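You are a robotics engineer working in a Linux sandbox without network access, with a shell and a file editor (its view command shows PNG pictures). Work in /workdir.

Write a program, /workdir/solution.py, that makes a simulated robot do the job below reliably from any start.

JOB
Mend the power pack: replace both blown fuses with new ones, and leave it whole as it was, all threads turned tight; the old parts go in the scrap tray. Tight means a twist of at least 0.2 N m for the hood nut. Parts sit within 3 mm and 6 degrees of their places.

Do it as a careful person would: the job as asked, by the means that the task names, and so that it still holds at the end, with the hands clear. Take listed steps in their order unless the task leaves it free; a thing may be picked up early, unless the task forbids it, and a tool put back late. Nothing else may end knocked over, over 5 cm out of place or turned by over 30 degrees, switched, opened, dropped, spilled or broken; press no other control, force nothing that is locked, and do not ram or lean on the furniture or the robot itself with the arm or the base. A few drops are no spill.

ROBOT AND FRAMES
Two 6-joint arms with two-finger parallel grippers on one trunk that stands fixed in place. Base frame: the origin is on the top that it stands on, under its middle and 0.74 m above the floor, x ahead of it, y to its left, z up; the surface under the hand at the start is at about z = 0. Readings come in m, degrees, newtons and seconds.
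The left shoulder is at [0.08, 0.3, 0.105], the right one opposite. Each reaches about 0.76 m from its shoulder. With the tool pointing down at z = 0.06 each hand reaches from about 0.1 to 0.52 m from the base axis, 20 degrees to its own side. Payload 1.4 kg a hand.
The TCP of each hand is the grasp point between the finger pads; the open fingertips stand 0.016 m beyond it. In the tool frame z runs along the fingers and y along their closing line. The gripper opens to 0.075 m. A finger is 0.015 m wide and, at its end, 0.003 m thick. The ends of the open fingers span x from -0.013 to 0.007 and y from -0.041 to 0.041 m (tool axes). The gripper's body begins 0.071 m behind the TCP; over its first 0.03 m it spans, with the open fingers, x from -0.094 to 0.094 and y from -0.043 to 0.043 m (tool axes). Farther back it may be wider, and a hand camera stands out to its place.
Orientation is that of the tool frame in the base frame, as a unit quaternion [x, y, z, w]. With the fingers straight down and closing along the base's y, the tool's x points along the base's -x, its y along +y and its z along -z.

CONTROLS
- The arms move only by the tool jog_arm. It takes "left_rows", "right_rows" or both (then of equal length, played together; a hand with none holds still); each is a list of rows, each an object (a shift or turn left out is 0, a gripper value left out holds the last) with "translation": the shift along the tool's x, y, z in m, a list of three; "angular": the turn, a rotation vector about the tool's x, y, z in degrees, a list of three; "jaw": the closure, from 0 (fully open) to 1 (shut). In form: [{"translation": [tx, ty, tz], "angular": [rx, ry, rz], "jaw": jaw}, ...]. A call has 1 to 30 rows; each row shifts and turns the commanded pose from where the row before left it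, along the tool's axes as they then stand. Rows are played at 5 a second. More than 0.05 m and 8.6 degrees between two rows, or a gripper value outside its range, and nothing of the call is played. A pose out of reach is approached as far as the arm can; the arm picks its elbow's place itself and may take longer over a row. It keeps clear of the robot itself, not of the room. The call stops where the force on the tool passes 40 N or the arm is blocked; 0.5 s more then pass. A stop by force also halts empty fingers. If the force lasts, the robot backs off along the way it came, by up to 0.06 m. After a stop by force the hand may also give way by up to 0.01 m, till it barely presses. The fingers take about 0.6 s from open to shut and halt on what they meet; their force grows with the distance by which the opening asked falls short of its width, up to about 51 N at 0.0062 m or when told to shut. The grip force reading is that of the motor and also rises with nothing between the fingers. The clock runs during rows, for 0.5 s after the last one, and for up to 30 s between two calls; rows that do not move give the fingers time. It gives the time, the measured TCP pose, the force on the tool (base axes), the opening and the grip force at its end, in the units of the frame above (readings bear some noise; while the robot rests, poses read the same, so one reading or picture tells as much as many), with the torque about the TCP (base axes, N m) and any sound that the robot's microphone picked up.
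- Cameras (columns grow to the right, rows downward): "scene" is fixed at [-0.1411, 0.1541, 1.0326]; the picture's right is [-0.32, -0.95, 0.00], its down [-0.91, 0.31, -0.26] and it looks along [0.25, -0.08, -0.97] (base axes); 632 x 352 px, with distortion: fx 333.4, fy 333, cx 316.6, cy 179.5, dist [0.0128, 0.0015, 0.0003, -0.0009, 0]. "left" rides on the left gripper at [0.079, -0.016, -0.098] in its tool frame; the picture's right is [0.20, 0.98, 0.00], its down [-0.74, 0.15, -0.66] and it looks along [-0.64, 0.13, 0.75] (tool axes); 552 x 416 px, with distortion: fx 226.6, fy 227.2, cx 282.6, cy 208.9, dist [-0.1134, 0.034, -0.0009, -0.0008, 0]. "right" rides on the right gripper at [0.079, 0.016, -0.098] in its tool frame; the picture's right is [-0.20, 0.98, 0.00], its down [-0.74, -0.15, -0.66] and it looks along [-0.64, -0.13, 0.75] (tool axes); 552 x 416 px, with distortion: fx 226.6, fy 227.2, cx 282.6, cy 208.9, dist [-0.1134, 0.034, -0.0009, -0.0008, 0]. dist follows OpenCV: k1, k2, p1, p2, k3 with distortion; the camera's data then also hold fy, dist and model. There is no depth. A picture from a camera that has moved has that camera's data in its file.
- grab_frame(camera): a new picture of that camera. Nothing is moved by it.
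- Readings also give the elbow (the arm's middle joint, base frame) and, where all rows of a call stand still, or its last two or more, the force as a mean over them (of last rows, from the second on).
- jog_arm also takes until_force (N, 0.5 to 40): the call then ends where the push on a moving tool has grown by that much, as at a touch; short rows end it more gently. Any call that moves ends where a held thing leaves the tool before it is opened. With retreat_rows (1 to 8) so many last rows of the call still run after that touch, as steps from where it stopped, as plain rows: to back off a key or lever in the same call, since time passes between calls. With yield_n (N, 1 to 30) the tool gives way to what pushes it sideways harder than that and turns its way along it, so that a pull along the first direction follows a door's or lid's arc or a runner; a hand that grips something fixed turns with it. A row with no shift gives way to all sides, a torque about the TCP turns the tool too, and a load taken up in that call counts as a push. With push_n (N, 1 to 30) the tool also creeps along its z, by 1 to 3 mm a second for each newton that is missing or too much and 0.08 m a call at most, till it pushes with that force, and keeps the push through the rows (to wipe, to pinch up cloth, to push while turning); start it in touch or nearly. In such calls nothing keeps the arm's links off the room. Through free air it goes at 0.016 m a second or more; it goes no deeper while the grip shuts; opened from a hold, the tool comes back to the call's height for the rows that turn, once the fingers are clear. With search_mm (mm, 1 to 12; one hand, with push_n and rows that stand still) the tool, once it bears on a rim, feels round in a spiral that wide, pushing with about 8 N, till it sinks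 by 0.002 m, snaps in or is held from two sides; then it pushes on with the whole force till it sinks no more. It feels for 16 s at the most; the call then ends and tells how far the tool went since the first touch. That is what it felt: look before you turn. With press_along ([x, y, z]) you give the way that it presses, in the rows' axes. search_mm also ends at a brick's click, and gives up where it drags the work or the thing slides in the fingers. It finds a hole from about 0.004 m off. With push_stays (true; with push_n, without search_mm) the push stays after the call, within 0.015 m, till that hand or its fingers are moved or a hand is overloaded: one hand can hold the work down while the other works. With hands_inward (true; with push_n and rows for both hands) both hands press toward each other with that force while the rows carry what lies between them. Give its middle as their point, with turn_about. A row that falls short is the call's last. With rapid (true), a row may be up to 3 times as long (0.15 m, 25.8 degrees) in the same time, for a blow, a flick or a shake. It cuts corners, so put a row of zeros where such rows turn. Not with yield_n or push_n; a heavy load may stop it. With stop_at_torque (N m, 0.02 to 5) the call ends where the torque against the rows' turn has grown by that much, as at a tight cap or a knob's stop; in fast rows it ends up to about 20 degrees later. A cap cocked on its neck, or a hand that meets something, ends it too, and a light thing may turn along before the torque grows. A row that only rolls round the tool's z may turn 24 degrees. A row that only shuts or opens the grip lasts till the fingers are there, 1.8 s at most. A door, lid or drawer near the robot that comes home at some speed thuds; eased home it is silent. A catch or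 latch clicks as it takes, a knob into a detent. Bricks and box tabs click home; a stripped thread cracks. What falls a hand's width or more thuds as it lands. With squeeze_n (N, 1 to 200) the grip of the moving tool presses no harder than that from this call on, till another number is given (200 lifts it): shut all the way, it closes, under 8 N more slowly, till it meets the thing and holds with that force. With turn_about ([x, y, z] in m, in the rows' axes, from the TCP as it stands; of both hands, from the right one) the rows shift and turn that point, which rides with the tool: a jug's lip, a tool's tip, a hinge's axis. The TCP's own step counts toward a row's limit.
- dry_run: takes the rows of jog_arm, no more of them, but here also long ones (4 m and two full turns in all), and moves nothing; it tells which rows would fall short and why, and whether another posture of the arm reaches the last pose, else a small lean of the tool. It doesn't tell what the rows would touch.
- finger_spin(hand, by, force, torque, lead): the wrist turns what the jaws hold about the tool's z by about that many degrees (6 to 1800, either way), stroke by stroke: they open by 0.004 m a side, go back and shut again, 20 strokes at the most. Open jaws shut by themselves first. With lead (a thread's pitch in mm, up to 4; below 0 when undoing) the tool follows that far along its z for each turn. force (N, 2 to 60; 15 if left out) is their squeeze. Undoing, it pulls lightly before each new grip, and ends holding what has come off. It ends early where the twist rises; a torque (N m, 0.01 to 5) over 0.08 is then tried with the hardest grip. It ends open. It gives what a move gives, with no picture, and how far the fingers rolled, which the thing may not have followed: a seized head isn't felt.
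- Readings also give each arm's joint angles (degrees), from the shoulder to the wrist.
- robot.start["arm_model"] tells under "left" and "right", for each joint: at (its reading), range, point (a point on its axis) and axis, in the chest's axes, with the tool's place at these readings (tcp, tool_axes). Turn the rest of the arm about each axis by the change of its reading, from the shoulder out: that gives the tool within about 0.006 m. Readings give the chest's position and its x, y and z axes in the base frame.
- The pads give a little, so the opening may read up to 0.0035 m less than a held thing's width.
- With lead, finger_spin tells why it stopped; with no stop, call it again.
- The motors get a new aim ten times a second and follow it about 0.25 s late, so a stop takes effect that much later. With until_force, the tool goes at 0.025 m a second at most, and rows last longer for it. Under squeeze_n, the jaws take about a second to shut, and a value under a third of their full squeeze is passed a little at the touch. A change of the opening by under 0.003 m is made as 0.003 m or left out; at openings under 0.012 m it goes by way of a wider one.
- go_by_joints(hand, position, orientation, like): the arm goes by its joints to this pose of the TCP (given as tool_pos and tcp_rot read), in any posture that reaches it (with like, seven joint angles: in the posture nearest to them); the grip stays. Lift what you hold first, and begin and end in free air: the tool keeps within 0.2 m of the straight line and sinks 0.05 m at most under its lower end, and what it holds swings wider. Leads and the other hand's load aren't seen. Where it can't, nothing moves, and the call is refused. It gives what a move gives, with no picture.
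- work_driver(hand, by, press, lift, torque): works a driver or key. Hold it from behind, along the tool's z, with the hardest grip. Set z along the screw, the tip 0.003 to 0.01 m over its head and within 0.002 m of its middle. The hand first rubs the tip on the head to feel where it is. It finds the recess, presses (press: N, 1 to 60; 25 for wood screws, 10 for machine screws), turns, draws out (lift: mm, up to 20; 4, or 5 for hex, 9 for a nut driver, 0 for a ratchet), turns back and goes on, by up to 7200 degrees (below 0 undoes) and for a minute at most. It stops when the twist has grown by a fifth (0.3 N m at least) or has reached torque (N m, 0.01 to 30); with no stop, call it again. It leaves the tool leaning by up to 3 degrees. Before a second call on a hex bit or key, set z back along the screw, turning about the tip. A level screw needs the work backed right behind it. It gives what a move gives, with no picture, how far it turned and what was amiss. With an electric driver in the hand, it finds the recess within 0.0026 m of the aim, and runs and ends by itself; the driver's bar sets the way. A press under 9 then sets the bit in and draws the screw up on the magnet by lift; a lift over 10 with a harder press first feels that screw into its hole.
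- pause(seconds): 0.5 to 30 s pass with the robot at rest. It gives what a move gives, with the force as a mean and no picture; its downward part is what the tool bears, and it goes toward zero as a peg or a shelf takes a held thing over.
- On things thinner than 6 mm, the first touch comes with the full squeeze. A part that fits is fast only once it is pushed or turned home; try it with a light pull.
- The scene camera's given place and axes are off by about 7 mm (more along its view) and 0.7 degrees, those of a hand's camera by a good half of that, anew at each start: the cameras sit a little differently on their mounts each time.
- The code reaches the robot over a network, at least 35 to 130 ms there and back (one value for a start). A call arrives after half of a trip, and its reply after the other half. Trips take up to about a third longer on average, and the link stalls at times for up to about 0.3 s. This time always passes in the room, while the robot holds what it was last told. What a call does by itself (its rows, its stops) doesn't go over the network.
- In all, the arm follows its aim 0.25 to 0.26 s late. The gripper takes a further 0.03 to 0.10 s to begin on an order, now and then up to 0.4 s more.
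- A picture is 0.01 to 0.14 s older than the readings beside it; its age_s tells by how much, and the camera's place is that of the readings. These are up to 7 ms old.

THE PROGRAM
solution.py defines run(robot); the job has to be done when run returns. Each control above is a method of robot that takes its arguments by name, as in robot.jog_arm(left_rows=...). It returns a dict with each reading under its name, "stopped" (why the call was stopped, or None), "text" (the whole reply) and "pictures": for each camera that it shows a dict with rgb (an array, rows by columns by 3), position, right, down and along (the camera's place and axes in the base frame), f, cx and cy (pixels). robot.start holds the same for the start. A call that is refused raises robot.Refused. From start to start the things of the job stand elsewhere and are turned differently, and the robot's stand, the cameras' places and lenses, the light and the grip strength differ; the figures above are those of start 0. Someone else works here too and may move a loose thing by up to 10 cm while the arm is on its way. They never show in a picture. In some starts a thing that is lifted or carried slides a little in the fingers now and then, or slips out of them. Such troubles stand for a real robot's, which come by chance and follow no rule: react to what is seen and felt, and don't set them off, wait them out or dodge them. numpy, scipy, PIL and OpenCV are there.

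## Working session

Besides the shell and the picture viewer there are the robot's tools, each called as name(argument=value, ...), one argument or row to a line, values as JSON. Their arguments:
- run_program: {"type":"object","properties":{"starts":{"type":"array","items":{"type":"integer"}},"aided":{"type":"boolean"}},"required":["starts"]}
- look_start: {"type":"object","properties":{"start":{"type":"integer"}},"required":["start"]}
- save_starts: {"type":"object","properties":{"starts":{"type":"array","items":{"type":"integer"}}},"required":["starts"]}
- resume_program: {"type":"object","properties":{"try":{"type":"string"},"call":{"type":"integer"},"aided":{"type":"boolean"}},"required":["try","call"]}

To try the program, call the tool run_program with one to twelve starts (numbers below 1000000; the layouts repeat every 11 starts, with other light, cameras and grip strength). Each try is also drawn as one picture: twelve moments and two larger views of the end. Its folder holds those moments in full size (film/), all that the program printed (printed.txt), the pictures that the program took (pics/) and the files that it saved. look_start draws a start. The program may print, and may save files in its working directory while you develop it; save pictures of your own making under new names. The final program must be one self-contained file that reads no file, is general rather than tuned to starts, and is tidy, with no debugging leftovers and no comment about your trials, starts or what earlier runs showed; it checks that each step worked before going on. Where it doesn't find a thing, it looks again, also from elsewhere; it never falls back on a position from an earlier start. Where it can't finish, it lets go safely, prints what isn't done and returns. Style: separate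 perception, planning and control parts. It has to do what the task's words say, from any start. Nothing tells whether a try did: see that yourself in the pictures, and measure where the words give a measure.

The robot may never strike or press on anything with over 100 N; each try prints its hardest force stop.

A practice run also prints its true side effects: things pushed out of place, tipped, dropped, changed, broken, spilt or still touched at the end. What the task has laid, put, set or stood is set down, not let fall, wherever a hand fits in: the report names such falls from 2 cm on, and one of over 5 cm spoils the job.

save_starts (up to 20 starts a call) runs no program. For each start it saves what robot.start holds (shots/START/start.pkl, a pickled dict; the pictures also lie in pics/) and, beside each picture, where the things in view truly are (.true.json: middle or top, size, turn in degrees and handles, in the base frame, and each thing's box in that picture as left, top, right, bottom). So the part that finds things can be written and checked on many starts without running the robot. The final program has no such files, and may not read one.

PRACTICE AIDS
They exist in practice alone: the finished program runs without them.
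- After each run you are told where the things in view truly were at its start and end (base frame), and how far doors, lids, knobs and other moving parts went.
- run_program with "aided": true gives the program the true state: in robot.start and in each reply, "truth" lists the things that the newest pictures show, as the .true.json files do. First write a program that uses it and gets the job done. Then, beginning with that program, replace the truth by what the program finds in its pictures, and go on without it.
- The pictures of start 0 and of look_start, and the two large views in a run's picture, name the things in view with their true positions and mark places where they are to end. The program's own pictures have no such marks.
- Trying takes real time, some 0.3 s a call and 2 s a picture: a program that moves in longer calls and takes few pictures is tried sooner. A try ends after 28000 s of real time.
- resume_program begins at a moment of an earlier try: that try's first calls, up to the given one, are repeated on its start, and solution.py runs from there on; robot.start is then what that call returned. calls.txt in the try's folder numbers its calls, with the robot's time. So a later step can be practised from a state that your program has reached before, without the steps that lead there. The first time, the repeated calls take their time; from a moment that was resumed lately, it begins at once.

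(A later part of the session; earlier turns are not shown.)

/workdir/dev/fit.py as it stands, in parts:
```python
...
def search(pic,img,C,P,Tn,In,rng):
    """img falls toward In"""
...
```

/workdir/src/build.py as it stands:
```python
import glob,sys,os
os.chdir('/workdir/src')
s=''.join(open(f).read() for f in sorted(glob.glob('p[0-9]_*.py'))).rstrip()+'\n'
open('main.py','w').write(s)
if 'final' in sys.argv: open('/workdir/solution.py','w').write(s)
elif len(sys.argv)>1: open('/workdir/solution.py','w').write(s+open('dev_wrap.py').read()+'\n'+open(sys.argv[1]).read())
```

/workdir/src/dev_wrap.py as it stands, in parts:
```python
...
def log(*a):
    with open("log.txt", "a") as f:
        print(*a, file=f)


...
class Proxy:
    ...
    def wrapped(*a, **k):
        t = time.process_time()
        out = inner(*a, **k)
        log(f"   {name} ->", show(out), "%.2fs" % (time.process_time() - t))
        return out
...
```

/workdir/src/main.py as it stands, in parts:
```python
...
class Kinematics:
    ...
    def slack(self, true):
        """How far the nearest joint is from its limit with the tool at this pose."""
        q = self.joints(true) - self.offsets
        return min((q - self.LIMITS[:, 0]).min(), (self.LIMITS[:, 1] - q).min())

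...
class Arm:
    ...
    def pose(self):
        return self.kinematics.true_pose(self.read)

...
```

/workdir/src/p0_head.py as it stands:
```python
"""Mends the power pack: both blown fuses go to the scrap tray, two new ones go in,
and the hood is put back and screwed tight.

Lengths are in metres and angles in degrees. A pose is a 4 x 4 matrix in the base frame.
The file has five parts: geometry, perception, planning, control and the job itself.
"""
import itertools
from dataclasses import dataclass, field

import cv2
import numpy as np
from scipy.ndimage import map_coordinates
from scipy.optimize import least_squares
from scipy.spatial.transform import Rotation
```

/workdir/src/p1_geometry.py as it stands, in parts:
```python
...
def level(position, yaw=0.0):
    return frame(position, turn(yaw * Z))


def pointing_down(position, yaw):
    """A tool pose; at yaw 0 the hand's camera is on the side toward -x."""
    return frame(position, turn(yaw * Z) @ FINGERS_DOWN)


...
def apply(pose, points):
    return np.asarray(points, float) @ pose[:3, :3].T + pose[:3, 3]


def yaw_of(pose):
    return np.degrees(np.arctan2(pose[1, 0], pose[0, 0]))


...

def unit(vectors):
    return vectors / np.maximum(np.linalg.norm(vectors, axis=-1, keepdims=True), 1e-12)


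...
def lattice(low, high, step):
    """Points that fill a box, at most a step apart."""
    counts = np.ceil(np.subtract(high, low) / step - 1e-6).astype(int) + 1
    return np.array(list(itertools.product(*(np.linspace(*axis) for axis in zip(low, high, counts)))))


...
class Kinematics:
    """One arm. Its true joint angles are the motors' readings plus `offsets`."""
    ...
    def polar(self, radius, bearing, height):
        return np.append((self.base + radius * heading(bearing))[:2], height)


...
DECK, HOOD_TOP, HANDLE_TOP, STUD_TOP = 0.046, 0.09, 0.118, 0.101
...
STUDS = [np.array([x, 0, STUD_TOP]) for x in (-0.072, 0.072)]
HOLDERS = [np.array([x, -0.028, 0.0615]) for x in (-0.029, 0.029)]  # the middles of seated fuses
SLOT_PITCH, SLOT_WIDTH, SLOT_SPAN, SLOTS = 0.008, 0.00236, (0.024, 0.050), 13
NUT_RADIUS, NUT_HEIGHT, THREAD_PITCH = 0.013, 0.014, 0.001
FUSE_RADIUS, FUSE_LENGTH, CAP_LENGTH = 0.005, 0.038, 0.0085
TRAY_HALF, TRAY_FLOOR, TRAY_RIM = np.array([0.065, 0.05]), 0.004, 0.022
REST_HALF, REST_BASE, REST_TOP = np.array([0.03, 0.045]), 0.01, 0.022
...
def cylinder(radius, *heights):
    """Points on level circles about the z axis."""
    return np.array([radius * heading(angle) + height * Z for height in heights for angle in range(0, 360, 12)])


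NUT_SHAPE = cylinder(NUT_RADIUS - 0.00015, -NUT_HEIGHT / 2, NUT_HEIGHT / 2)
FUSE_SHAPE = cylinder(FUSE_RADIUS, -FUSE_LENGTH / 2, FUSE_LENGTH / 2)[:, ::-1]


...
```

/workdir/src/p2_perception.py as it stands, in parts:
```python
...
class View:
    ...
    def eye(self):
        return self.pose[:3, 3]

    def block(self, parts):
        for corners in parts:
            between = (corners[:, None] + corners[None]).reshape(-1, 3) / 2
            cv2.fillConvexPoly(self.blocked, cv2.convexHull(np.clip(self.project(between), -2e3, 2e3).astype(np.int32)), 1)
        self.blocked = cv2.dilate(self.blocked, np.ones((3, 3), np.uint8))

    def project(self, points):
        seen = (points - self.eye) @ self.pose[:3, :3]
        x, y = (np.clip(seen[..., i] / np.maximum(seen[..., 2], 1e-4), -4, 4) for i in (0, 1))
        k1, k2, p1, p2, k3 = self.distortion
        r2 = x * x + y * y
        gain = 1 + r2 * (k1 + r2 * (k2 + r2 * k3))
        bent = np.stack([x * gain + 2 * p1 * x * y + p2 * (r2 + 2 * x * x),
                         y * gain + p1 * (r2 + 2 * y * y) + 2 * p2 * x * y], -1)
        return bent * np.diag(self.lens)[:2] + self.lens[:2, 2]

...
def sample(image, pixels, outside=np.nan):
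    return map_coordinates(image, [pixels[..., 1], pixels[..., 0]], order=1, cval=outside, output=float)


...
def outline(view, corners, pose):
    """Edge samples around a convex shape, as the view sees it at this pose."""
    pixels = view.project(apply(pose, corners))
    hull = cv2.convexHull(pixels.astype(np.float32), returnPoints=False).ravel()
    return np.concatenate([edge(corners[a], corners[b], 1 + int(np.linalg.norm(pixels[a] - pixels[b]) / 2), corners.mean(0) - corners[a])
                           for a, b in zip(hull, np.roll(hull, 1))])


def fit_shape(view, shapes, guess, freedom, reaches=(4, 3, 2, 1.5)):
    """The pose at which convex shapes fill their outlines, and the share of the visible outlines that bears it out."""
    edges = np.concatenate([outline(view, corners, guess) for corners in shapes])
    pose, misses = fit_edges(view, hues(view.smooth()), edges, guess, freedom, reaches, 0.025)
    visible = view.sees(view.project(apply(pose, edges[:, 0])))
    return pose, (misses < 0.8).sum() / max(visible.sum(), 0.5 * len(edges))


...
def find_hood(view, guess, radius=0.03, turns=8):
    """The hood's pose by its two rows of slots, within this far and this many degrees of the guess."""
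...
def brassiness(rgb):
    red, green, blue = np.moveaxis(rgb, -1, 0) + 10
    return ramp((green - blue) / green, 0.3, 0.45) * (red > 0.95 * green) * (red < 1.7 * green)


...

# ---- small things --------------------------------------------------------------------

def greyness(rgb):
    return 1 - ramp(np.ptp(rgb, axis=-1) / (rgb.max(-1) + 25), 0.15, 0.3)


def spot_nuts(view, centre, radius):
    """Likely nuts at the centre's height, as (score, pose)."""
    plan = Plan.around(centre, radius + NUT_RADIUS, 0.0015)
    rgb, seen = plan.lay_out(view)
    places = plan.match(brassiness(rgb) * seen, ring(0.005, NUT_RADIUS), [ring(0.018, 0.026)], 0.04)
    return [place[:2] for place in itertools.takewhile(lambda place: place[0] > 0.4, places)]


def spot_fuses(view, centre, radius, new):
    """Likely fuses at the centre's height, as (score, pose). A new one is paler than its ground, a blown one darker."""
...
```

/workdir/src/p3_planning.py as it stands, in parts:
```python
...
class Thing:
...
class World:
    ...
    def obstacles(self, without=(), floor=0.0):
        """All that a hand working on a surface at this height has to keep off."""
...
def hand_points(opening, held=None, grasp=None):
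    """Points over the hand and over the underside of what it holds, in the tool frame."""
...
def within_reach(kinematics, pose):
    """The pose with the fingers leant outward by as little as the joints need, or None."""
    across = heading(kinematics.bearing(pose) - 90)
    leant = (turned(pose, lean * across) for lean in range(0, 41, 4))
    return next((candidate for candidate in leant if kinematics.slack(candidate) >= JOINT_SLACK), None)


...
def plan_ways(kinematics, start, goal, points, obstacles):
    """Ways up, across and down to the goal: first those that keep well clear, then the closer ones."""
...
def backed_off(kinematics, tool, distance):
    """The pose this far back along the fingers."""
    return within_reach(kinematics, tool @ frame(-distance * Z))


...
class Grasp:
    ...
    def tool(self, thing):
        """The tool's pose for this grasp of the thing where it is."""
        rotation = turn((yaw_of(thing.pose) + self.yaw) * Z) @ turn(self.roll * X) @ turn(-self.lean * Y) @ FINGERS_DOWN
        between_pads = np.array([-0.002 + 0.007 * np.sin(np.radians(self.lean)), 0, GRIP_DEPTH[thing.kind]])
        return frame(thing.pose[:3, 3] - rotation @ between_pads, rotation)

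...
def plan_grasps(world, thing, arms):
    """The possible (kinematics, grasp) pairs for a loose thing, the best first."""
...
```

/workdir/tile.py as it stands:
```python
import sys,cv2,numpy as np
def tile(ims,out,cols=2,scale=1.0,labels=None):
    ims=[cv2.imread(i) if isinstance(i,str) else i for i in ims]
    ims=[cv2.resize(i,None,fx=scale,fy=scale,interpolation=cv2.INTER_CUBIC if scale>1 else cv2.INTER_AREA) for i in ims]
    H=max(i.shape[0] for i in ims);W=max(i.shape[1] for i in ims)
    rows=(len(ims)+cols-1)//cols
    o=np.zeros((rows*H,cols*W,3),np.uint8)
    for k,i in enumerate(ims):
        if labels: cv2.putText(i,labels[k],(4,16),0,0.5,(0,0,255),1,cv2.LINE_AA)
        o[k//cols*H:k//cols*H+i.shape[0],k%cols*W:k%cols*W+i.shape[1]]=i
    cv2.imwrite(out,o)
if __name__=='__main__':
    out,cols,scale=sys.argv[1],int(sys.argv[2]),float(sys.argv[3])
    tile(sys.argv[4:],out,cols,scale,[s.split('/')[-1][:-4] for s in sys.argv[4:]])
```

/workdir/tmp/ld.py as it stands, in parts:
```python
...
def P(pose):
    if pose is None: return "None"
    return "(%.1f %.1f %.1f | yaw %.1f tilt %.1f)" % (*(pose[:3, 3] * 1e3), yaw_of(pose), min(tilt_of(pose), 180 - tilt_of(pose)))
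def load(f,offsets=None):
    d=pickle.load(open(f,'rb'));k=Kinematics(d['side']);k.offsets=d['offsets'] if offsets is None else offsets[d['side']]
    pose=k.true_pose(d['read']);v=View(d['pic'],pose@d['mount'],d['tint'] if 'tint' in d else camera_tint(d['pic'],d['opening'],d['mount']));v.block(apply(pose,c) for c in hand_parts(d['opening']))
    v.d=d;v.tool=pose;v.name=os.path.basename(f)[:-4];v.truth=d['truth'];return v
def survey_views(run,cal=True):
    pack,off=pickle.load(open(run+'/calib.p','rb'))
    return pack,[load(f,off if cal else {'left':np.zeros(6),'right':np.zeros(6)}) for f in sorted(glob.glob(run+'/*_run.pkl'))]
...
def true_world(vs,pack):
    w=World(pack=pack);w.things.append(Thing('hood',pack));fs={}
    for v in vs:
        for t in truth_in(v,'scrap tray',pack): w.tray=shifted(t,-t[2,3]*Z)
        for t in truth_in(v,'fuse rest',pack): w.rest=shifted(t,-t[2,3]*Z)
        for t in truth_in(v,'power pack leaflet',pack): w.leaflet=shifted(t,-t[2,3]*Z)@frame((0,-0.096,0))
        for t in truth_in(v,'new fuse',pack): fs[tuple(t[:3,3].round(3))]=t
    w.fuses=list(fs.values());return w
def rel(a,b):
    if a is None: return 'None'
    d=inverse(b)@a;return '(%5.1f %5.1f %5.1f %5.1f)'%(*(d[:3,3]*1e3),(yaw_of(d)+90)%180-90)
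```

```bash
cd /workdir && ls -t dev | head -30 | tr '\n' ' '; for r in 011 012 016 019 020 026 027; do echo "=== $r"; awk '/^def run/{f=1} f' runs/${r}_start6/solution.py | cut -c1-200 | head -60; done
```

```text
__pycache__ cal.py finger2.p finger2.py arm.py finger.p finger.py kfit2.py kfit.py fit.py ba.py cam.py kin.py === 011
def run(robot):
    L=Hand(robot,'left','/workdir/runs/010_start6/s2.p');L.resync()
    R=mk(robot,'right',6)
    L.shift([0,0,0.02])
    L.go(T(down(-80),[0.135,0.03,0.15]),T(down(-80),[0.26,0.04,0.13]))
    L.to(T(down(-80),[0.26,0.04,0.03]));L.snap('n0')
    L.shift([0,0,-0.02],until_force=3,step=0.004);L.snap('n1');L.resync()
    L.jaw(0.045);L.shift([0,0,0.12]);L.snap('n2')
    L.go(T(down(-30),[0.22,0.27,0.15]))
    R.to(T(down(0),[0.25,-0.3,0.16]))
    R.go(T(down(80),[0.135,-0.125,0.15]),jaw=1-0.045/0.075)
    R.see_hood('r0',True)
    R.to(T(down(80),[0.135,-0.132,0.13]));R.see_hood('r1')
    c=np.array([0.135,-0.132,0.109]);pitch=0.001
    R.to(T(down(80),c));R.see_hood('r2')
    y0=80;A,B=-50,180
    for k in range(14):
        R.resync()
        R.play([R.toread(T(down(y),c)) for y in np.linspace(y0,A,12)[1:]],jaw=1-0.040/0.075,rapid=True)
        R.jaw(0,squeeze_n=30)
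        R.play([R.toread(T(down(y),c+[0,0,pitch*(y-A)/360])) for y in np.linspace(A,B,14)[1:]],rapid=True);y0=B
        c=c+[0,0,pitch*(B-A)/360]
        if k>=8:
            R.snap(f'b{k}')
            z0=R.M[2,3]
            R.shift([0,0,0.005],tag='pull')
            if R.M[2,3]-z0>0.003: break
            R.shift([0,0,-0.005])
        R.jaw(0.04)
    R.shift([0,0,0.03]);R.snap('up')
    R.go(T(down(80),[0.135,-0.14,0.15]),T(down(60),[0.25,-0.17,0.13]))
    R.to(T(down(60),[0.25,-0.17,0.03]));R.snap('m0')
    R.shift([0,0,-0.02],until_force=3,step=0.004);R.snap('m1');R.resync()
    R.jaw(0.045);R.shift([0,0,0.13]);R.snap('m2')
    R.go(T(down(90),[0.135,-0.06,0.15]));R.see_hood('h0',True)
    R.to(T(down(90),[0.135,-0.06,0.125]));R.see_hood('h1')
    save('s3.p',L,R)
=== 012
def run(robot):
    L=Hand(robot,'left','/workdir/runs/011_start6/s3.p');L.resync()
    R=Hand(robot,'right','/workdir/runs/011_start6/s3.p');R.resync()
    R.to(T(down(90),[0.135,-0.06,0.15]))
    R.to(T(down(80),[0.135,-0.132,0.14]));R.see_hood('r1')
    R.to(T(down(80),[0.135,-0.132,0.115]));R.jaw(0,squeeze_n=30)
    R.shift([0,0,0.03]);R.snap('up')
    R.go(T(down(60),[0.25,-0.17,0.13]))
    R.to(T(down(60),[0.25,-0.17,0.03]))
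    R.shift([0,0,-0.02],until_force=3,step=0.004);R.resync()
    R.jaw(0.035);R.shift([0,0,0.13])
    R.go(T(down(90),[0.135,-0.06,0.145]));R.see_hood('h0',True)
    R.to(T(down(90),[0.135,-0.06,0.125]));R.see_hood('h1')
    R.to(T(down(90),[0.135,-0.06,0.113]));R.see_hood('h2')
    R.jaw(0,squeeze_n=200);R.see_hood('h3')
    for k in range(3):
        R.shift([0,0,0.021],step=0.007);R.snap(f'u{k}')
    R.call('pause',seconds=1)
    R.snap('sc','scene')
    save('s4.p',L,R)
=== 016
def run(robot):
    L=Hand(robot,'left','/workdir/runs/014_start6/s6.p');L.resync()
    seat=np.array([0.107,-0.031,0.0615])
    for k,(dx,dy,dz) in enumerate([(0,0,0),(0,1.5,0),(0,-2,0),(1.5,-1.5,1),(-1.5,1.5,-1)]):
        log('-----',dx,dy,dz)
        L.resync()
        L.to(T(down(-90),[0.107,-0.029,0.0725]),step=0.005,jaw=1-0.02/0.075);L.see_board('a2')
        L.jaw(0,squeeze_n=200);L.see_board('a3')
        G=inv(T(down(-90),seat))@L.true
        L.shift([0,0,0.028],step=0.005);L.resync()
        s=seat+np.array([dx,dy,dz])/1e3
        F=lambda y,z,l:T(down(-90,l),s+[0,y/1e3,z/1e3])@G
        L.to(F(-2.5,14,9),step=0.005);L.see_board(f'b{k}')
        L.to(F(-2.5,5,9),step=0.003);L.snap(f'c{k}')
        L.to(F(6,4,9),step=0.003);L.snap(f'd{k}')
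        L.to(F(5,1,0),step=0.003,ang=3);L.snap(f'e{k}')
        L.to(F(2,-22,0),step=0.004,tag='push');L.snap(f'f{k}')
        L.to(F(0,-2,0));L.jaw(0.02)
        L.shift([0,0,0.015]);L.snap(f'g{k}')
    save('s6.p',L)
=== 019
def run(robot):
    L=Hand(robot,'left','/workdir/runs/018_start6/s7.p')
    R=Hand(robot,'right','/workdir/runs/018_start6/s7.p')
    c=np.array([0.329,-0.167,0.05])
    R.to(T(down(70),c));R.clamp();R.snap('n0');c[2]=0.025
    R.to(T(down(70),c));R.clamp();R.snap('n1')
    R.shift([0,0,-0.015],until_force=2,step=0.004);R.clamp();R.snap('n2');R.shift([0,0,0.004])
    R.jaw(0,squeeze_n=30);R.snap('n3')
    R.shift([0,0,0.1]);R.clamp();R.snap('n4')
    R.go(T(down(70),[0.2,-0.14,0.14]),T(down(70),[0.135,-0.132,0.135]));R.clamp()
    R.see_hood('s0',True);R.see_hood('s1')
    save('s8.p',L,R)
    log(R.r['text'])
    for t in robot.grab_frame(camera='right')['truth']:
        if t['name']=='hood nut' and t['centre'][2]>0.1: off=np.array(t['centre'])-R.true[:3,3]
    log('off',off)
    for k,(dx,dy) in enumerate([(0,0),(1.2,0),(0,2),(-3,0),(0,0)]):
        log('----',dx,dy)
        c=np.array([0.135+dx/1e3,-0.132+dy/1e3,0.112])-off
        R.to(T(down(70),c),step=0.005);R.settle(T(down(70),c));R.see_hood(f'a{k}')
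        R.shift([0,0,-0.015],step=0.003);R.snap(f'b{k}')
        if k<4: R.shift([0,0,0.02]);R.clamp()
    save('s9.p',L,R)
=== 020
def run(robot):
    R=Hand(robot,'right','/workdir/runs/019_start6/s9.p')
    R.see_hood('a');c=R.true[:3,3]-[0,0,0.003];R.cmd=R.toread(T(down(70),R.true[:3,3]-[0,0,0.0066]))
    c[:2]=[0.1345,-0.1325]
    y0=70;A,B=180,-50
    for k in range(9):
        R.play([R.toread(T(down(y),c+[0,0,0.001*(y-y0)/360])) for y in np.linspace(y0,B,14)[1:]],rapid=True,tag='turn')
        c=c+[0,0,0.001*(B-y0)/360];y0=A
        R.snap(f'b{k}')
        R.jaw(0.04);R.clamp()
        R.play([R.toread(T(down(y),c+[0,0,0.003])) for y in np.linspace(B,A,12)[1:]],rapid=True);R.clamp()
        R.jaw(0,squeeze_n=30)
    save('s10.p',R)
    for y in np.arange(A-10,B,-10):
        R.to(T(down(y),c),ang=5,tag='fine');R.snap('f')
=== 026
def run(robot):
    R=Hand(robot,'right');L=Hand(robot,'left')
    L.to(T(down(0),[0.25,0.3,0.16]));L.go(T(down(-80),[0.135,0.012,0.15]),jaw=1-0.026/0.075);L.see_hood('l0',True)
    L.go(T(down(-90),[0.06,0.12,0.14]))
    L.go(T(down(-50),[0.2,0.12,0.13]))
    R.to(T(down(0),[0.25,-0.3,0.16]))
    R.go(T(down(80),[0.135,-0.125,0.15]))
    R.see_hood('r0',True)
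    R.go(T(down(75,65),[0.14,-0.04,0.22]))
    for k,y in enumerate((-10,-100,-145,35)):
        L.go(T(down(y),[0.2,0.12,0.13]));R.snap(f'v{k}');pickle.dump(L.true,open(f'v{k}.L','wb'))
    L.go(T(down(0),[0.25,0.3,0.15]));R.snap('v4');pickle.dump(L.true,open(f'v4.L','wb'))
    R.go(T(down(75,40),[0.16,-0.0,0.2]));R.snap('v5');pickle.dump(L.true,open(f'v5.L','wb'))
    R.go(T(down(95,50),[0.06,-0.14,0.2]));R.snap('v6');pickle.dump(L.true,open(f'v6.L','wb'))
    R.go(T(down(20,50),[0.25,-0.2,0.2]));R.snap('v7');pickle.dump(L.true,open(f'v7.L','wb'))
=== 027
def run(robot):
    L=Hand(robot,'left')
    L.to(T(down(0),[0.25,0.3,0.16]));L.go(T(down(-50),[0.2,0.14,0.13]),jaw=1-0.026/0.075);L.resync()
    rng=np.random.default_rng(0);out=[];t0=time.time()
    while len(out)<700 and time.time()-t0<420:
        p=[rng.uniform(-0.1,0.2),rng.uniform(-0.02,0.3),rng.choice([0.016,0.016,rng.uniform(0.016,0.16)])]
        d0=np.hypot(p[0],p[1]);d1=np.hypot(p[0]-0.06,p[1]-0.3)
        if d0<0.06 or d1<0.09 or (d0>0.16 and d1>0.17): continue
        M=T(down(rng.uniform(-180,180),rng.choice([0,rng.uniform(-10,35)]),rng.choice([0,rng.uniform(-25,25)])),p)
        q=ik('left',M)
        if margin(q)<3: continue
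        q0=ik('left',L.cmd);rows=[];c=L.cmd
        for t in (0.34,0.67,1):
            P=fk('left',q0+(q-q0)*t);D=inv(c)@P;rows.append({'translation':D[:3,3].tolist(),'angular':np.degrees(rotvec(D[:3,:3])).tolist()});c=P
        r=robot.dry_run(left_rows=rows);out.append((M,r['text']))
    pickle.dump(out,open('dry.p','wb'));log(time.time()-t0,len(out))
```

```bash
cd /workdir && for r in 021 022 023 024; do echo "=== $r"; awk '/^def run/{f=1} f' runs/${r}_start6/solution.py | cut -c1-200 | head -24; done; grep -v snap runs/020_start6/log.txt | cut -c1-190 | head -12; grep -i "nut" runs/022_start6/printed.txt | head -5 | cut -c1-300; python3 - <<'E'
import pickle
d=pickle.load(open('/workdir/runs/020_start6/b3.pkl','rb'))
for t in d['truth']: print({k:v for k,v in t.items() if k!='box'})
E
```

```text
=== 021
def run(robot):
    R=Hand(robot,'right','/workdir/runs/020_start6/s10.p');R.resync()
    log(robot.start['text'])
    c=R.true[:3,3].copy();log(c)
    R.jaw(0.04);R.clamp()
    R.play([R.toread(T(down(y),c+[0,0,0.001])) for y in np.linspace(-40,90,8)[1:]],rapid=True);R.clamp()
    R.jaw(0,squeeze_n=30);R.clamp()
    save('s11.p',R)
    for y in np.arange(87,30,-3):
        R.to(T(down(y),c),ang=5,tag='fine');R.snap('f')
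=== 022
def run(robot):
    R=Hand(robot,'right','/workdir/runs/021_start6/s11.p');R.resync()
    c=R.true[:3,3].copy();log(c)
    R.jaw(0.04);R.clamp()
    R.play([R.toread(T(down(y),c+[0,0,0.001])) for y in np.linspace(35,120,6)[1:]],rapid=True);R.clamp()
    R.jaw(0,squeeze_n=200);R.clamp()
    for y in np.arange(118,30,-2):
        R.to(T(down(y),c),ang=5,tag='fine');R.snap('f')
=== 023
def run(robot):
    R=Hand(robot,'right')
    R.to(T(down(0),[0.25,-0.3,0.16]))
    R.go(T(down(80),[0.135,-0.125,0.15]),jaw=1-0.045/0.075)
    R.see_hood('r0',True)
    R.to(T(down(80),[0.135,-0.132,0.13]));R.see_hood('r1')
    c=np.array([0.135,-0.132,0.109])
    R.to(T(down(60),c));R.see_hood('r2');R.settle(T(down(60),c))
    R.jaw(0,squeeze_n=200);R.clamp();save('s.p',R)
    for y in np.r_[np.arange(62,130,2),np.arange(130,-40,-2)]:
        R.to(T(down(y),c),ang=5,tag='fine')
        if y%6==0: R.snap('f')
=== 024
def run(robot):
    R=Hand(robot,'right','/workdir/runs/021_start6/s11.p');R.resync()
    R.jaw(0.04);R.clamp()
    c=np.array([0.1355,-0.133,0.109])
    R.play([R.toread(T(down(y),c)) for y in np.linspace(35,170,8)[1:]],rapid=True);R.clamp()
    R.see_hood('a');R.settle(T(down(170),c))
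    R.jaw(0,squeeze_n=200);R.clamp()
    for y in np.arange(168,-50,-4):
        R.to(T(down(y),c),ang=5,tag='fine')
        if y%12==0: R.snap('f')
   truth a hoodnut[0.258,0.044,0.007]-5/0 hoodnut[0.136,-0.133,0.103]-126/0 chassis[0.136,-0.061,0.051]-90/0
hood 277 0.14 moved [ 0.6 -0.4  0.4] true [ 0.1341 -0.1316  0.1143]
dq [-0.554   0.7361  0.3012  1.1462  0.4618 -0.3668]
[465.1] turn r p [ 0.1351 -0.1267  0.1175] cmd-p [ 0.5  0.6 -2.4] [-0.2 -0.  -0.4] q [ 52.8 -24.  125.4  76.3  89.4 102.2] F [0.1 1.2 1.5] T [-0.07, -0.11, 0.06] w 0.0245 29.9  
   truth b0 hoodnut[0.258,0.044,0.007]-5/0 hoodnut[0.136,-0.133,0.103]115/0 chassis[0.136,-0.061,0.051]-90/0
[466.2]  r p [ 0.1352 -0.1267  0.1175] cmd-p [ 0.4  0.6 -2.4] [-0.2 -0.  -0.5] q [ 52.8 -24.  125.4  76.3  89.4 102.1] F [0.2 0.6 0.6] T [-0.05, -0.01, 0.03] w 0.0403 0.1  
[468.9]  r p [ 0.1324 -0.1249  0.1175] cmd-p [ 0.2 -1.1 -0.1] [-0.3  0.1  0.1] q [ 80.4 -23.5 124.9  76.2  89.6 -99.7] F [0.6 1.7 1.4] T [-0.04, 0.04, -0.01] w 0.0403 0.1  
[470.3]  r p [ 0.1327 -0.1251  0.1176] cmd-p [-0.1 -0.9 -0.2] [-0.4 -0.  -0. ] q [  80.2  -23.6  124.9   76.2   89.5 -100.1] F [-0.6  1.4  0.1] T [0.01, 0.0, -0.02] w 0.0248 28.9  
[473.6] turn r p [ 0.135  -0.1265  0.1157] cmd-p [ 0.6  0.4 -1.2] [-0.   0.1 -0.4] q [ 53.1 -24.  125.7  76.   89.6 102.5] F [1.  0.4 1. ] T [0.04, -0.12, 0.11] w 0.0248 28.2  
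   truth b1 hoodnut[0.258,0.044,0.007]-5/0 hoodnut[0.136,-0.133,0.102]-116/0 chassis[0.136,-0.061,0.051]-90/0
[474.6]  r p [ 0.1358 -0.1266  0.1155] cmd-p [-0.2  0.5 -1. ] [-0.1  0.  -0.2] q [ 52.8 -23.9 125.8  75.9  89.5 102.5] F [-0.6  0.1  0.5] T [0.05, 0.02, 0.01] w 0.0398 0.1  
[477.4]  r p [ 0.1329 -0.125   0.1169] cmd-p [-0.3 -1.  -0.2] [-0.2  0.1  0.1] q [ 80.3 -23.4 124.9  76.1  89.6 -99.8] F [-0.6 -0.7 -0.3] T [0.0, 0.01, -0.05] w 0.0398 0.0  
{'name': 'power pack hood', 'centre': [0.136, -0.06, 0.082], 'size': [0.18, 0.12, 0.072], 'yaw': -89.0, 'tilt': 0, 'foot_top_z': [0.046, 0.118]}
{'name': 'new fuse', 'centre': [0.0, 0.2, 0.005], 'size': [0.038, 0.01, 0.01], 'yaw': 114.0, 'tilt': 0, 'foot_top_z': [0.0, 0.01]}
{'name': 'new fuse', 'centre': [0.1, 0.066, 0.005], 'size': [0.038, 0.01, 0.01], 'yaw': 141.0, 'tilt': 0, 'foot_top_z': [0.0, 0.01]}
{'name': 'hood nut', 'centre': [0.258, 0.044, 0.007], 'size': [0.026, 0.026, 0.014], 'yaw': -5.0, 'tilt': 0, 'foot_top_z': [0.0, 0.014]}
{'name': 'hood nut', 'centre': [0.136, -0.133, 0.101], 'size': [0.026, 0.026, 0.014], 'yaw': 146.0, 'tilt': 0, 'foot_top_z': [0.094, 0.108]}
{'name': 'scrap tray', 'top': [0.19, 0.155, 0.004], 'size': [0.116, 0.086], 'yaw': -90.0}
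{'name': 'power pack chassis', 'centre': [0.136, -0.061, 0.051], 'size': [0.18, 0.12, 0.101], 'yaw': -90.0, 'tilt': 0, 'foot_top_z': [0.0, 0.101]}
{'name': 'scrap tray', 'centre': [0.19, 0.155, 0.011], 'size': [0.13, 0.1, 0.022], 'yaw': -90.0, 'tilt': 0, 'foot_top_z': [0.0, 0.022]}
{'name': 'fuse rest', 'centre': [0.065, 0.145, 0.011], 'size': [0.06, 0.09, 0.022], 'yaw': -90.0, 'tilt': 0, 'foot_top_z': [0.0, 0.022]}
{'name': 'power pack leaflet', 'centre': [0.454, -0.019, 0.133], 'size': [0.42, 0.193, 0.265], 'yaw': -76.0, 'tilt': 0, 'foot_top_z': [0.0, 0.265]}
```

```bash
cd /workdir && python3 - <<'E'
import re
for r in ('020','023','024'):
    print(r);out=[]
    for l in open(f'runs/{r}_start6/log.txt'):
        if 'fine' in l:
            m=re.search(r'cmd-p \[(.*?)\] \[(.*?)\].*T \[(.*?)\] w (\S+)',l)
            out.append('%s/%s'%(m.group(2).split()[-1],m.group(3).split(',')[-1].strip()))
        elif 'truth' in l:
            m=re.findall(r'hoodnut\[0.13\d,-0.13\d,(\S+?)\](\S+?)/',l)
            if m: out.append('<%s>'%m[0][1])
    print(' '.join(out))
E
```

```text
020
<-126> <115> <-116> <15> <146> <-84> <47> <177> <-53> <79> -0.3/0.05 <69> -0.7/0.04 <60> -0.4/0.06 <50> -0.6/0.05 <40> -0.6/0.07 <30> -0.5/0.07 <19> -0.7/0.04 <10> -0.8/0.07 <-1> -0.3/0.05 <-11> -0.6/0.07 <-21> -0.4/0.05 <-31> -0.7/0.04 <-41> -0.6/0.03 <-51> -0.4/0.06 <-61> -0.7/0.03 <-71> -0.2/0.03 <-81> -0.4/0.08 <-91> -0.7/0.05 <-101> -0.5/0.05 <-111> -0.8/0.04 <-121> -0.7/0.12 <-131> -1.7/0.15 <-140>
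023
<-90> <-90> <-90> 0.9/-0.05 1.3/-0.06 1.2/-0.06 <-85> 0.8/-0.06 1./-0.05 1./-0.04 <-79> 0.8/-0.09 0.7/-0.09 1./-0.07 <-73> 0.6/-0.06 1./-0.04 1./-0.04 <-67> 0.6/-0.05 0.8/-0.04 0.6/-0.08 <-61> 0.7/-0.01 0.7/-0.03 0.6/-0.1 <-55> 0.9/-0.04 0.7/-0.02 0.6/-0.01 <-49> 0.6/0.0 0.4/-0.03 0.8/0.0 <-43> 0.9/-0.04 0.9/-0.02 0.7/-0.09 <-37> 0.7/-0.06 0.6/-0.04 0.6/-0.05 <-31> 0.6/-0.05 0.7/-0.04 0.7/-0.1 <-25> 1./-0.04 1./-0.04 -0.3/0.04 -0.5/0.04 <-23> -0.8/0.04 -0.4/0.03 -0.5/0.07 <-29> -0.7/0.06 -0.4/0.07 -0.4/0.04 <-35> -0.7/0.01 -0.6/0.07 -0.5/0.01 <-41> -0.6/0.03 -0.6/0.06 -0.5/0.04 <-47> -0.2/0.06 -0.5/0.03 -0.7/0.05 <-53> -0.5/0.06 -0.4/0.05 -0.3/0.07 <-59> -0.6/0.05 -0.7/0.06 -0.7/0.08 <-65> -1./0.07 -0.5/0.01 -0.3/0.05 <-71> -0.4/0.05 -0.4/0.01 -0.7/0.04 <-77> -0.6/0.07 -0.6/0.09 -1./0.09 <-83> -0.7/-0.01 -0.8/0.04 -0.7/0.09 <-89> -0.7/0.07 -0.8/0.09 -0.9/0.1 <-94> -1.4/0.12 -1.2/0.09 -1.3/0.13 <-100> -1.3/0.18 -1.7/0.14 -1.8/0.15 <-105> -2.4/0.22 -2.3/0.25 -2.4/0.33 <-110> -2.6/0.24 -2./0.19 -2./0.21 <-111> -1.9/0.19 -1.6/0.14 -2./0.13 <-111> -2.3/0.39 -2.8/0.27 -2.9/0.39 <-114> -3./0.38 -3.1/0.35 -3.2/0.5 <-118> -3.9/0.42 -3.8/0.6 -3.9/0.42 <-122> -3.8/0.65 -4./0.61 -4.1/0.52 <-125> -4.1/0.48 -3.6/0.46 -3.3/0.5 <-126> -2.9/0.4 -2.5/0.38 -2.1/0.27 <-126> -2.3/0.27 -1.7/0.19 -1.5/0.22 <-126> -1.7/0.19 -2./0.22 -2.5/0.29 <-126> -3./0.38 -3.7/0.46 -4./0.7 <-127> -4.2/0.58 -3.9/0.6 -3.8/0.47 <-128> -3.4/0.45
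024
<121> -1./0.14 <121> -2.1/0.36 -3.3/0.5 -3.9/0.54 <121> -3.6/0.58 -3.1/0.49 -2.9/0.33 <121> -2.2/0.33 -2./0.19 -2.6/0.32 <121> -4./0.57 -4.2/0.7 -3.7/0.47 <121> -2.9/0.42 -2.5/0.34 -1.8/0.18 <121> -2.1/0.27 -3.4/0.42 -4.3/0.61 <120> -3.8/0.61 -3.5/0.52 -2.7/0.34 <121> -2.1/0.29 -1.7/0.29 -2.5/0.4 <121> -4.1/0.52 -4.5/0.61 -3.8/0.5 <120> -3./0.47 -2.4/0.29 -1.3/0.12 <120> -2.1/0.22 -3.4/0.4 -4.4/0.61 <120> -4./0.55 -3.4/0.49 -2.9/0.37 <120> -2.1/0.3 -1.7/0.18 -2.3/0.38 <120> -3.7/0.49 -4.1/0.56 -3.6/0.53 <120> -2.9/0.42 -1.5/0.15 -2.3/0.33 <120> -2.7/0.43 -0.4/0.01 -0.7/0.06 <120> -0.8/0.02 -0.5/0.04 -0.7/0.02 <120> -0.5/0.02 -0.5/0.01 -0.4/0.02 <120>
```

```bash
cd /workdir/src && python3 - <<'E'
s=open('p1_geometry.py').read()
s=s.replace('''def pointing_down(''','''def levelled(pose, height=0.0):
    """The pose with its tilt taken out, at this height."""
    return level((*pose[:2, 3], height), yaw_of(pose))


def pointing_down(''',1)
s=s.replace('''NUT_SHAPE = cylinder(NUT_RADIUS - 0.00015, -NUT_HEIGHT / 2, NUT_HEIGHT / 2)
FUSE_SHAPE = cylinder(FUSE_RADIUS, -FUSE_LENGTH / 2, FUSE_LENGTH / 2)[:, ::-1]
''','''FUSE_SHAPE = [cylinder(FUSE_RADIUS, -FUSE_LENGTH / 2, FUSE_LENGTH / 2)[:, ::-1]]
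SHAPES = {"nut": [cylinder(NUT_RADIUS - 0.00015, -NUT_HEIGHT / 2, NUT_HEIGHT / 2), cylinder(0.0037, NUT_HEIGHT / 2)],
          "stud": [cylinder(0.003, HOOD_TOP - STUD_TOP, 0)], "new fuse": FUSE_SHAPE, "blown fuse": FUSE_SHAPE}
''')
s=s.replace('''NUT_RADIUS, NUT_HEIGHT, THREAD_PITCH = 0.013, 0.014, 0.001
''','''NUT_RADIUS, NUT_HEIGHT, THREAD_PITCH = 0.013, 0.014, 0.001
NUT_SEATED, NUT_FREE = HOOD_TOP + NUT_HEIGHT / 2, 0.103  # the heights of its middle at the two ends of the thread
''')
s=s.replace('''def unit(vectors):''','''def wrapped(degrees, period=360):
    return (degrees + period / 2) % period - period / 2


def unit(vectors):''',1)
open('p1_geometry.py','w').write(s)

s=open('p2_perception.py').read()
s=s.replace('''    def project(self, points):''','''    def behind(self, parts):
        """A copy of the view that has these convex parts blocked as well."""
        view = copy.copy(self)
        view.blocked = self.blocked.copy()
        view.block(parts)
        return view

    def project(self, points):''',1)
s=s.replace('''def fit_shape(view, shapes, guess, freedom, reaches=(4, 3, 2, 1.5)):
    """The pose at which convex shapes fill their outlines, and the share of the visible outlines that bears it out."""
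    edges = np.concatenate([outline(view, corners, guess) for corners in shapes])''','''def fit_shape(view, kind, guess, freedom, reaches=(4, 3, 2, 1.5)):
    """The pose at which a thing fills its outline, and the share of the visible outline that bears it out."""
    edges = np.concatenate([outline(view, corners, guess) for corners in SHAPES[kind]])''',1)
s+='''

def find_small(view, kind, centre, radius):
    """The nuts or fuses that lie at the centre's height, as (certainty, pose)."""
    spotted = spot_nuts(view, centre, radius) if kind == "nut" else spot_fuses(view, centre, radius, kind == "new fuse")
    fits = [(score, *fit_shape(view, kind, pose, ON_THE_LEVEL)) for score, pose in spotted[:6]]
    return [(score * share, pose) for score, pose, share in fits]


def find_pack(views):
    """The closed pack, by a pair of nuts with the hood's slots between them."""
    nuts = [(score, pose[:3, 3], view) for view in views for score, pose in spot_nuts(view, np.append(view.eye[:2], STUD_TOP), 0.3)]
    span = np.linalg.norm(STUDS[1] - STUDS[0])
    pairs = [(a, b) for a, b in itertools.combinations(nuts, 2) if abs(np.linalg.norm(b[1] - a[1]) - span) < 0.025]
    pairs.sort(key=lambda pair: -pair[0][0] - pair[1][0] - (pair[0][2] is pair[1][2]))
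    for (_, a, view), (_, b, _) in pairs[:12]:
        hood = find_hood(view, level((*(a + b)[:2] / 2, 0), np.degrees(np.arctan2(b[1] - a[1], b[0] - a[0]))))
        if hood is not None:
            return levelled(hood)
    return None


def clips_seen(view, pack):
    """How much brass there is where the open pack has its fuse clips."""
    clips = [holder + side * 0.015 * X + lattice((-0.005, -0.008, 0), (0.005, 0.008, 0), 0.001) for holder in HOLDERS for side in (1, -1)]
    return sample(brassiness(view.rgb), view.project(apply(pack, np.vstack(clips))), 0).mean()


def shows_new_fuse(view, pose):
    """Whether the white body of a new fuse is at this pose."""
    body, ground = (view.project(apply(pose, lattice((-0.007, y - 0.001, z), (0.007, y + 0.001, z), 0.001)))
                    for y, z in ((0, 0), (0.02, DECK - pose[2, 3])))
    return np.median(sample(view.rgb.min(2), body, 0)) > 1.5 * np.median(sample(view.rgb.min(2), ground, 255))
'''
s=s.replace('''# ---- small things --------------------------------------------------------------------
''','''# ---- small things --------------------------------------------------------------------

ON_THE_LEVEL = (0.004, 0.004, 0, 0, 0, 10)  # how a thing is free to move in a fit

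''',1)
open('p2_perception.py','w').write(s)
s=open('p0_head.py').read()
s=s.replace('import itertools','import copy\nimport itertools',1)
open('p0_head.py','w').write(s)
E
python3 build.py; cd ../tmp; cat > t19.py <<'E'
from ld import *
for i in range(11,22):
    pack,vs=survey_views(f'/workdir/runs/029_start{i}',False);t=time.time()
    print(i,rel(find_pack(vs[:5]+vs[8:13]),pack),'%.1f'%(time.time()-t),rel(find_pack(vs[:5]),pack),'%.1f'%(time.time()-t))
E
python3 t19.py
cat > t20.py <<'E'
from ld import *
for i,idx in ((21,1),(11,0)):
    pack,vs=survey_views(f'/workdir/runs/029_start{i}');w=true_world(vs,pack)
    w.things+=[Thing('new fuse',f) for f in w.fuses]
    ks=[Kinematics('left'),Kinematics('right')]
    for fuse in w.things[1:]:
        print(i,P(fuse.pose))
        for cost,room,k,g in plan_grasps(w,fuse,ks)[:3]:
            rest=within_reach(k,pointing_down(k.polar(0.2,k.sign*15,0.16),k.sign*15));hov=backed_off(k,g.tool(fuse),0.05)
            t=time.time();n=[len(list(plan_ways(k,a,b,hand_points(o),w.obstacles()))) for a,b,o in ((rest,hov,0.075),(rest,hov,g.opening),(hov,rest,g.opening))]
            print('   %.0f %.3f'%(cost,room),k.sign,g.yaw,g.lean,g.roll,g.gap,n,'%.1f'%(time.time()-t))
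E
python3 t20.py
```

```text
11 ( -2.1   4.4   0.0  -0.7) 1.0 (  7.2  -5.2   0.0   0.5) 1.9
12 (  9.6 -10.1   0.0  -0.7) 1.0 (  2.6 -14.3   0.0  -1.4) 1.9
13 (  6.0   2.2   0.0  -3.0) 0.9 ( 19.2  -7.0   0.0   0.9) 1.8
14 (-17.2   4.5   0.0   2.1) 1.0 (  8.5 -12.1   0.0   0.7) 1.9
15 (-16.2 -11.3   0.0  -2.4) 0.9 None 2.7
16 ( 34.2  -8.2   0.0  -2.4) 0.9 None 1.0
17 (-12.8  -1.9   0.0   0.9) 0.9 None 3.4
18 (-11.4   4.6   0.0  -2.2) 0.9 None 1.0
19 ( 12.9  -9.9   0.0  -1.6) 1.0 ( 12.9  -9.9   0.0  -1.6) 1.9
20 (  0.7  -8.1   0.0  -1.5) 0.9 None 1.0
21 (  8.3  -5.0   0.0  -0.5) 0.9 (  7.7 -16.8   0.0  -1.3) 1.8
21 (95.0 82.3 5.0 | yaw 167.5 tilt 0.0)
   13 0.022 1 0 0 10 0.007 [16, 16, 16] 1.7
   19 0.022 -1 0 0 10 0.007 [11, 12, 12] 1.6
   28 0.022 1 0 0 10 0.004 [16, 16, 16] 1.7
21 (-29.0 80.3 5.0 | yaw -160.5 tilt 0.0)
   9 0.013 1 0 0 10 0.007 [0, 0, 0] 1.3
   20 0.013 -1 180 0 -10 0.007 [1, 1, 1] 1.4
   21 0.013 -1 0 0 10 0.007 [1, 3, 3] 1.8
11 (1.8 122.2 5.0 | yaw -70.3 tilt 0.0)
   35 0.015 1 270 -10 0.0 0.005 [2, 2, 2] 1.3
   38 0.014 1 270 -20 0.0 0.005 [0, 0, 0] 1.3
   45 0.013 -1 90 0 0.0 0.005 [12, 13, 13] 1.6
11 (125.3 -187.4 5.0 | yaw 123.7 tilt 0.0)
   37 0.008 -1 180 0 0 0.007 [10, 10, 10] 0.4
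   48 0.011 -1 180 -20 -20 0.007 [6, 6, 6] 0.3
   50 0.011 -1 180 -20 -10 0.007 [6, 6, 6] 0.2
```

```bash
cd /workdir && python3 - <<'E'
import re
for r in ('016','018'):
  print(r);n=0
  for l in open(f'runs/{r}_start6/log.txt'):
    m=re.search(r'\] (\S*) (\w) p \[(.*?)\] cmd-p \[(.*?)\] .*F \[(.*?)\].* w (\S+) \S+(.*)',l)
    if m: print(m.group(1),' '.join('%.1f'%(float(x)*1e3) for x in m.group(3).split()),'|',' '.join(m.group(4).split()),'| Fz',m.group(5).split()[-1],m.group(6),m.group(7).strip()[:40]);n+=1
    elif '---' in l: print(l.strip())
    if n>(23 if r=='016' else -1): break
E
python3 - <<'E'
import sys;sys.path.insert(0,'/workdir/tmp')
from ld import *
for s,yaw in (('left',-90),('right',90)):
    k=Kinematics(s)
    print(s,[round(k.slack(pointing_down((0.107+d,y+e,z),yaw)),1) for y in (-0.031,-0.089) for z in (0.072,0.12) for d,e in ((0,0),(0,-0.013*k.sign))], [round(k.slack(pointing_down((0.135,-0.06,z),yaw)),1) for z in (0.15,0.165,0.176,0.18)])
E
```

```text
016
----- 0 0 0
 114.7 -27.5 81.8 | 0.1 0.5 -2.9 | Fz 1.1 0.0198 
 114.6 -27.9 80.4 | 0.2 0.9 -1.5 | Fz 0.2 0.0086 
 114.6 -28.1 104.5 | 0.2 1.1 2.4 | Fz -1.4 0.0086 ['heard: pop']
 115.3 -28.9 95.8 | -0.7 0.6 -2. | Fz 1.2 0.0086 
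 115.6 -28.7 88.0 | -0.2 -0.2 -3.9 | Fz 0.2 0.0086 
 115.0 -25.0 86.5 | 0.2 4.5 -3.4 | Fz 2. 0.0086 
 115.0 -26.3 85.1 | 0.3 3. -4.5 | Fz -1.5 0.0086 
push 114.4 -27.9 78.9 | 1. 1.2 -21.4 | Fz 10.8 0.0086 ['heard: snap']
 113.9 -27.3 80.2 | 1.5 -1. -2.6 | Fz -2.3 0.0086 
 113.9 -26.8 80.4 | 1.5 -1.5 -2.8 | Fz -0.8 0.0196 
 114.6 -28.6 95.8 | 0.8 0.3 -3.2 | Fz -1.2 0.0196 
----- 0 1.5 0
 115.3 -27.6 77.7 | 0. 0.3 -0.2 | Fz -1.4 0.0196 
 114.5 -27.3 77.9 | 0.8 -0. -0.4 | Fz 0.5 0.0088 
 113.9 -26.3 103.0 | 1.4 -1. 2.5 | Fz -1.5 0.0088 ['heard: pop']
 116.0 -28.3 93.0 | -1.5 1.6 -1.7 | Fz 1.9 0.0088 
 117.5 -29.3 85.5 | -2.4 1.8 -4.2 | Fz -0.5 0.0088 
 115.5 -25.9 83.7 | -0.6 6.9 -3.4 | Fz 1.5 0.0088 
 115.1 -26.2 82.5 | -0.1 4.8 -4.7 | Fz 0.1 0.0088 
push 115.2 -27.3 76.9 | -0.1 2.5 -22.2 | Fz 10.9 0.0088 
 114.9 -27.3 78.2 | 0.2 0.9 -3.4 | Fz -1.9 0.0088 ['heard: snap']
 116.4 -27.8 77.4 | -1.3 1.4 -2.6 | Fz 0.2 0.0198 
 116.6 -26.5 90.0 | -1.5 0.1 -0.2 | Fz -0.7 0.0198 
----- 0 -2 0
 116.1 -28.6 83.0 | -0.8 1.4 -5.2 | Fz 1.6 0.0198 
 114.9 -28.8 82.6 | 0.4 1.6 -4.8 | Fz 1.2 0.0086 
018
 114.2 -25.3 141.6 | 0.4 -0.1 -0.2 | Fz -2.7 0.0198 
left [np.float64(19.4), np.float64(18.1), np.float64(8.7), np.float64(7.3), np.float64(11.8), np.float64(9.3), np.float64(-0.2), np.float64(-3.7)] [np.float64(-3.5), np.float64(-8.1), np.float64(-11.9), np.float64(-13.4)]
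right [np.float64(23.7), np.float64(23.0), np.float64(12.9), np.float64(12.3), np.float64(24.7), np.float64(24.7), np.float64(13.7), np.float64(13.7)] [np.float64(6.7), np.float64(3.2), np.float64(0.7), np.float64(-0.3)]
```

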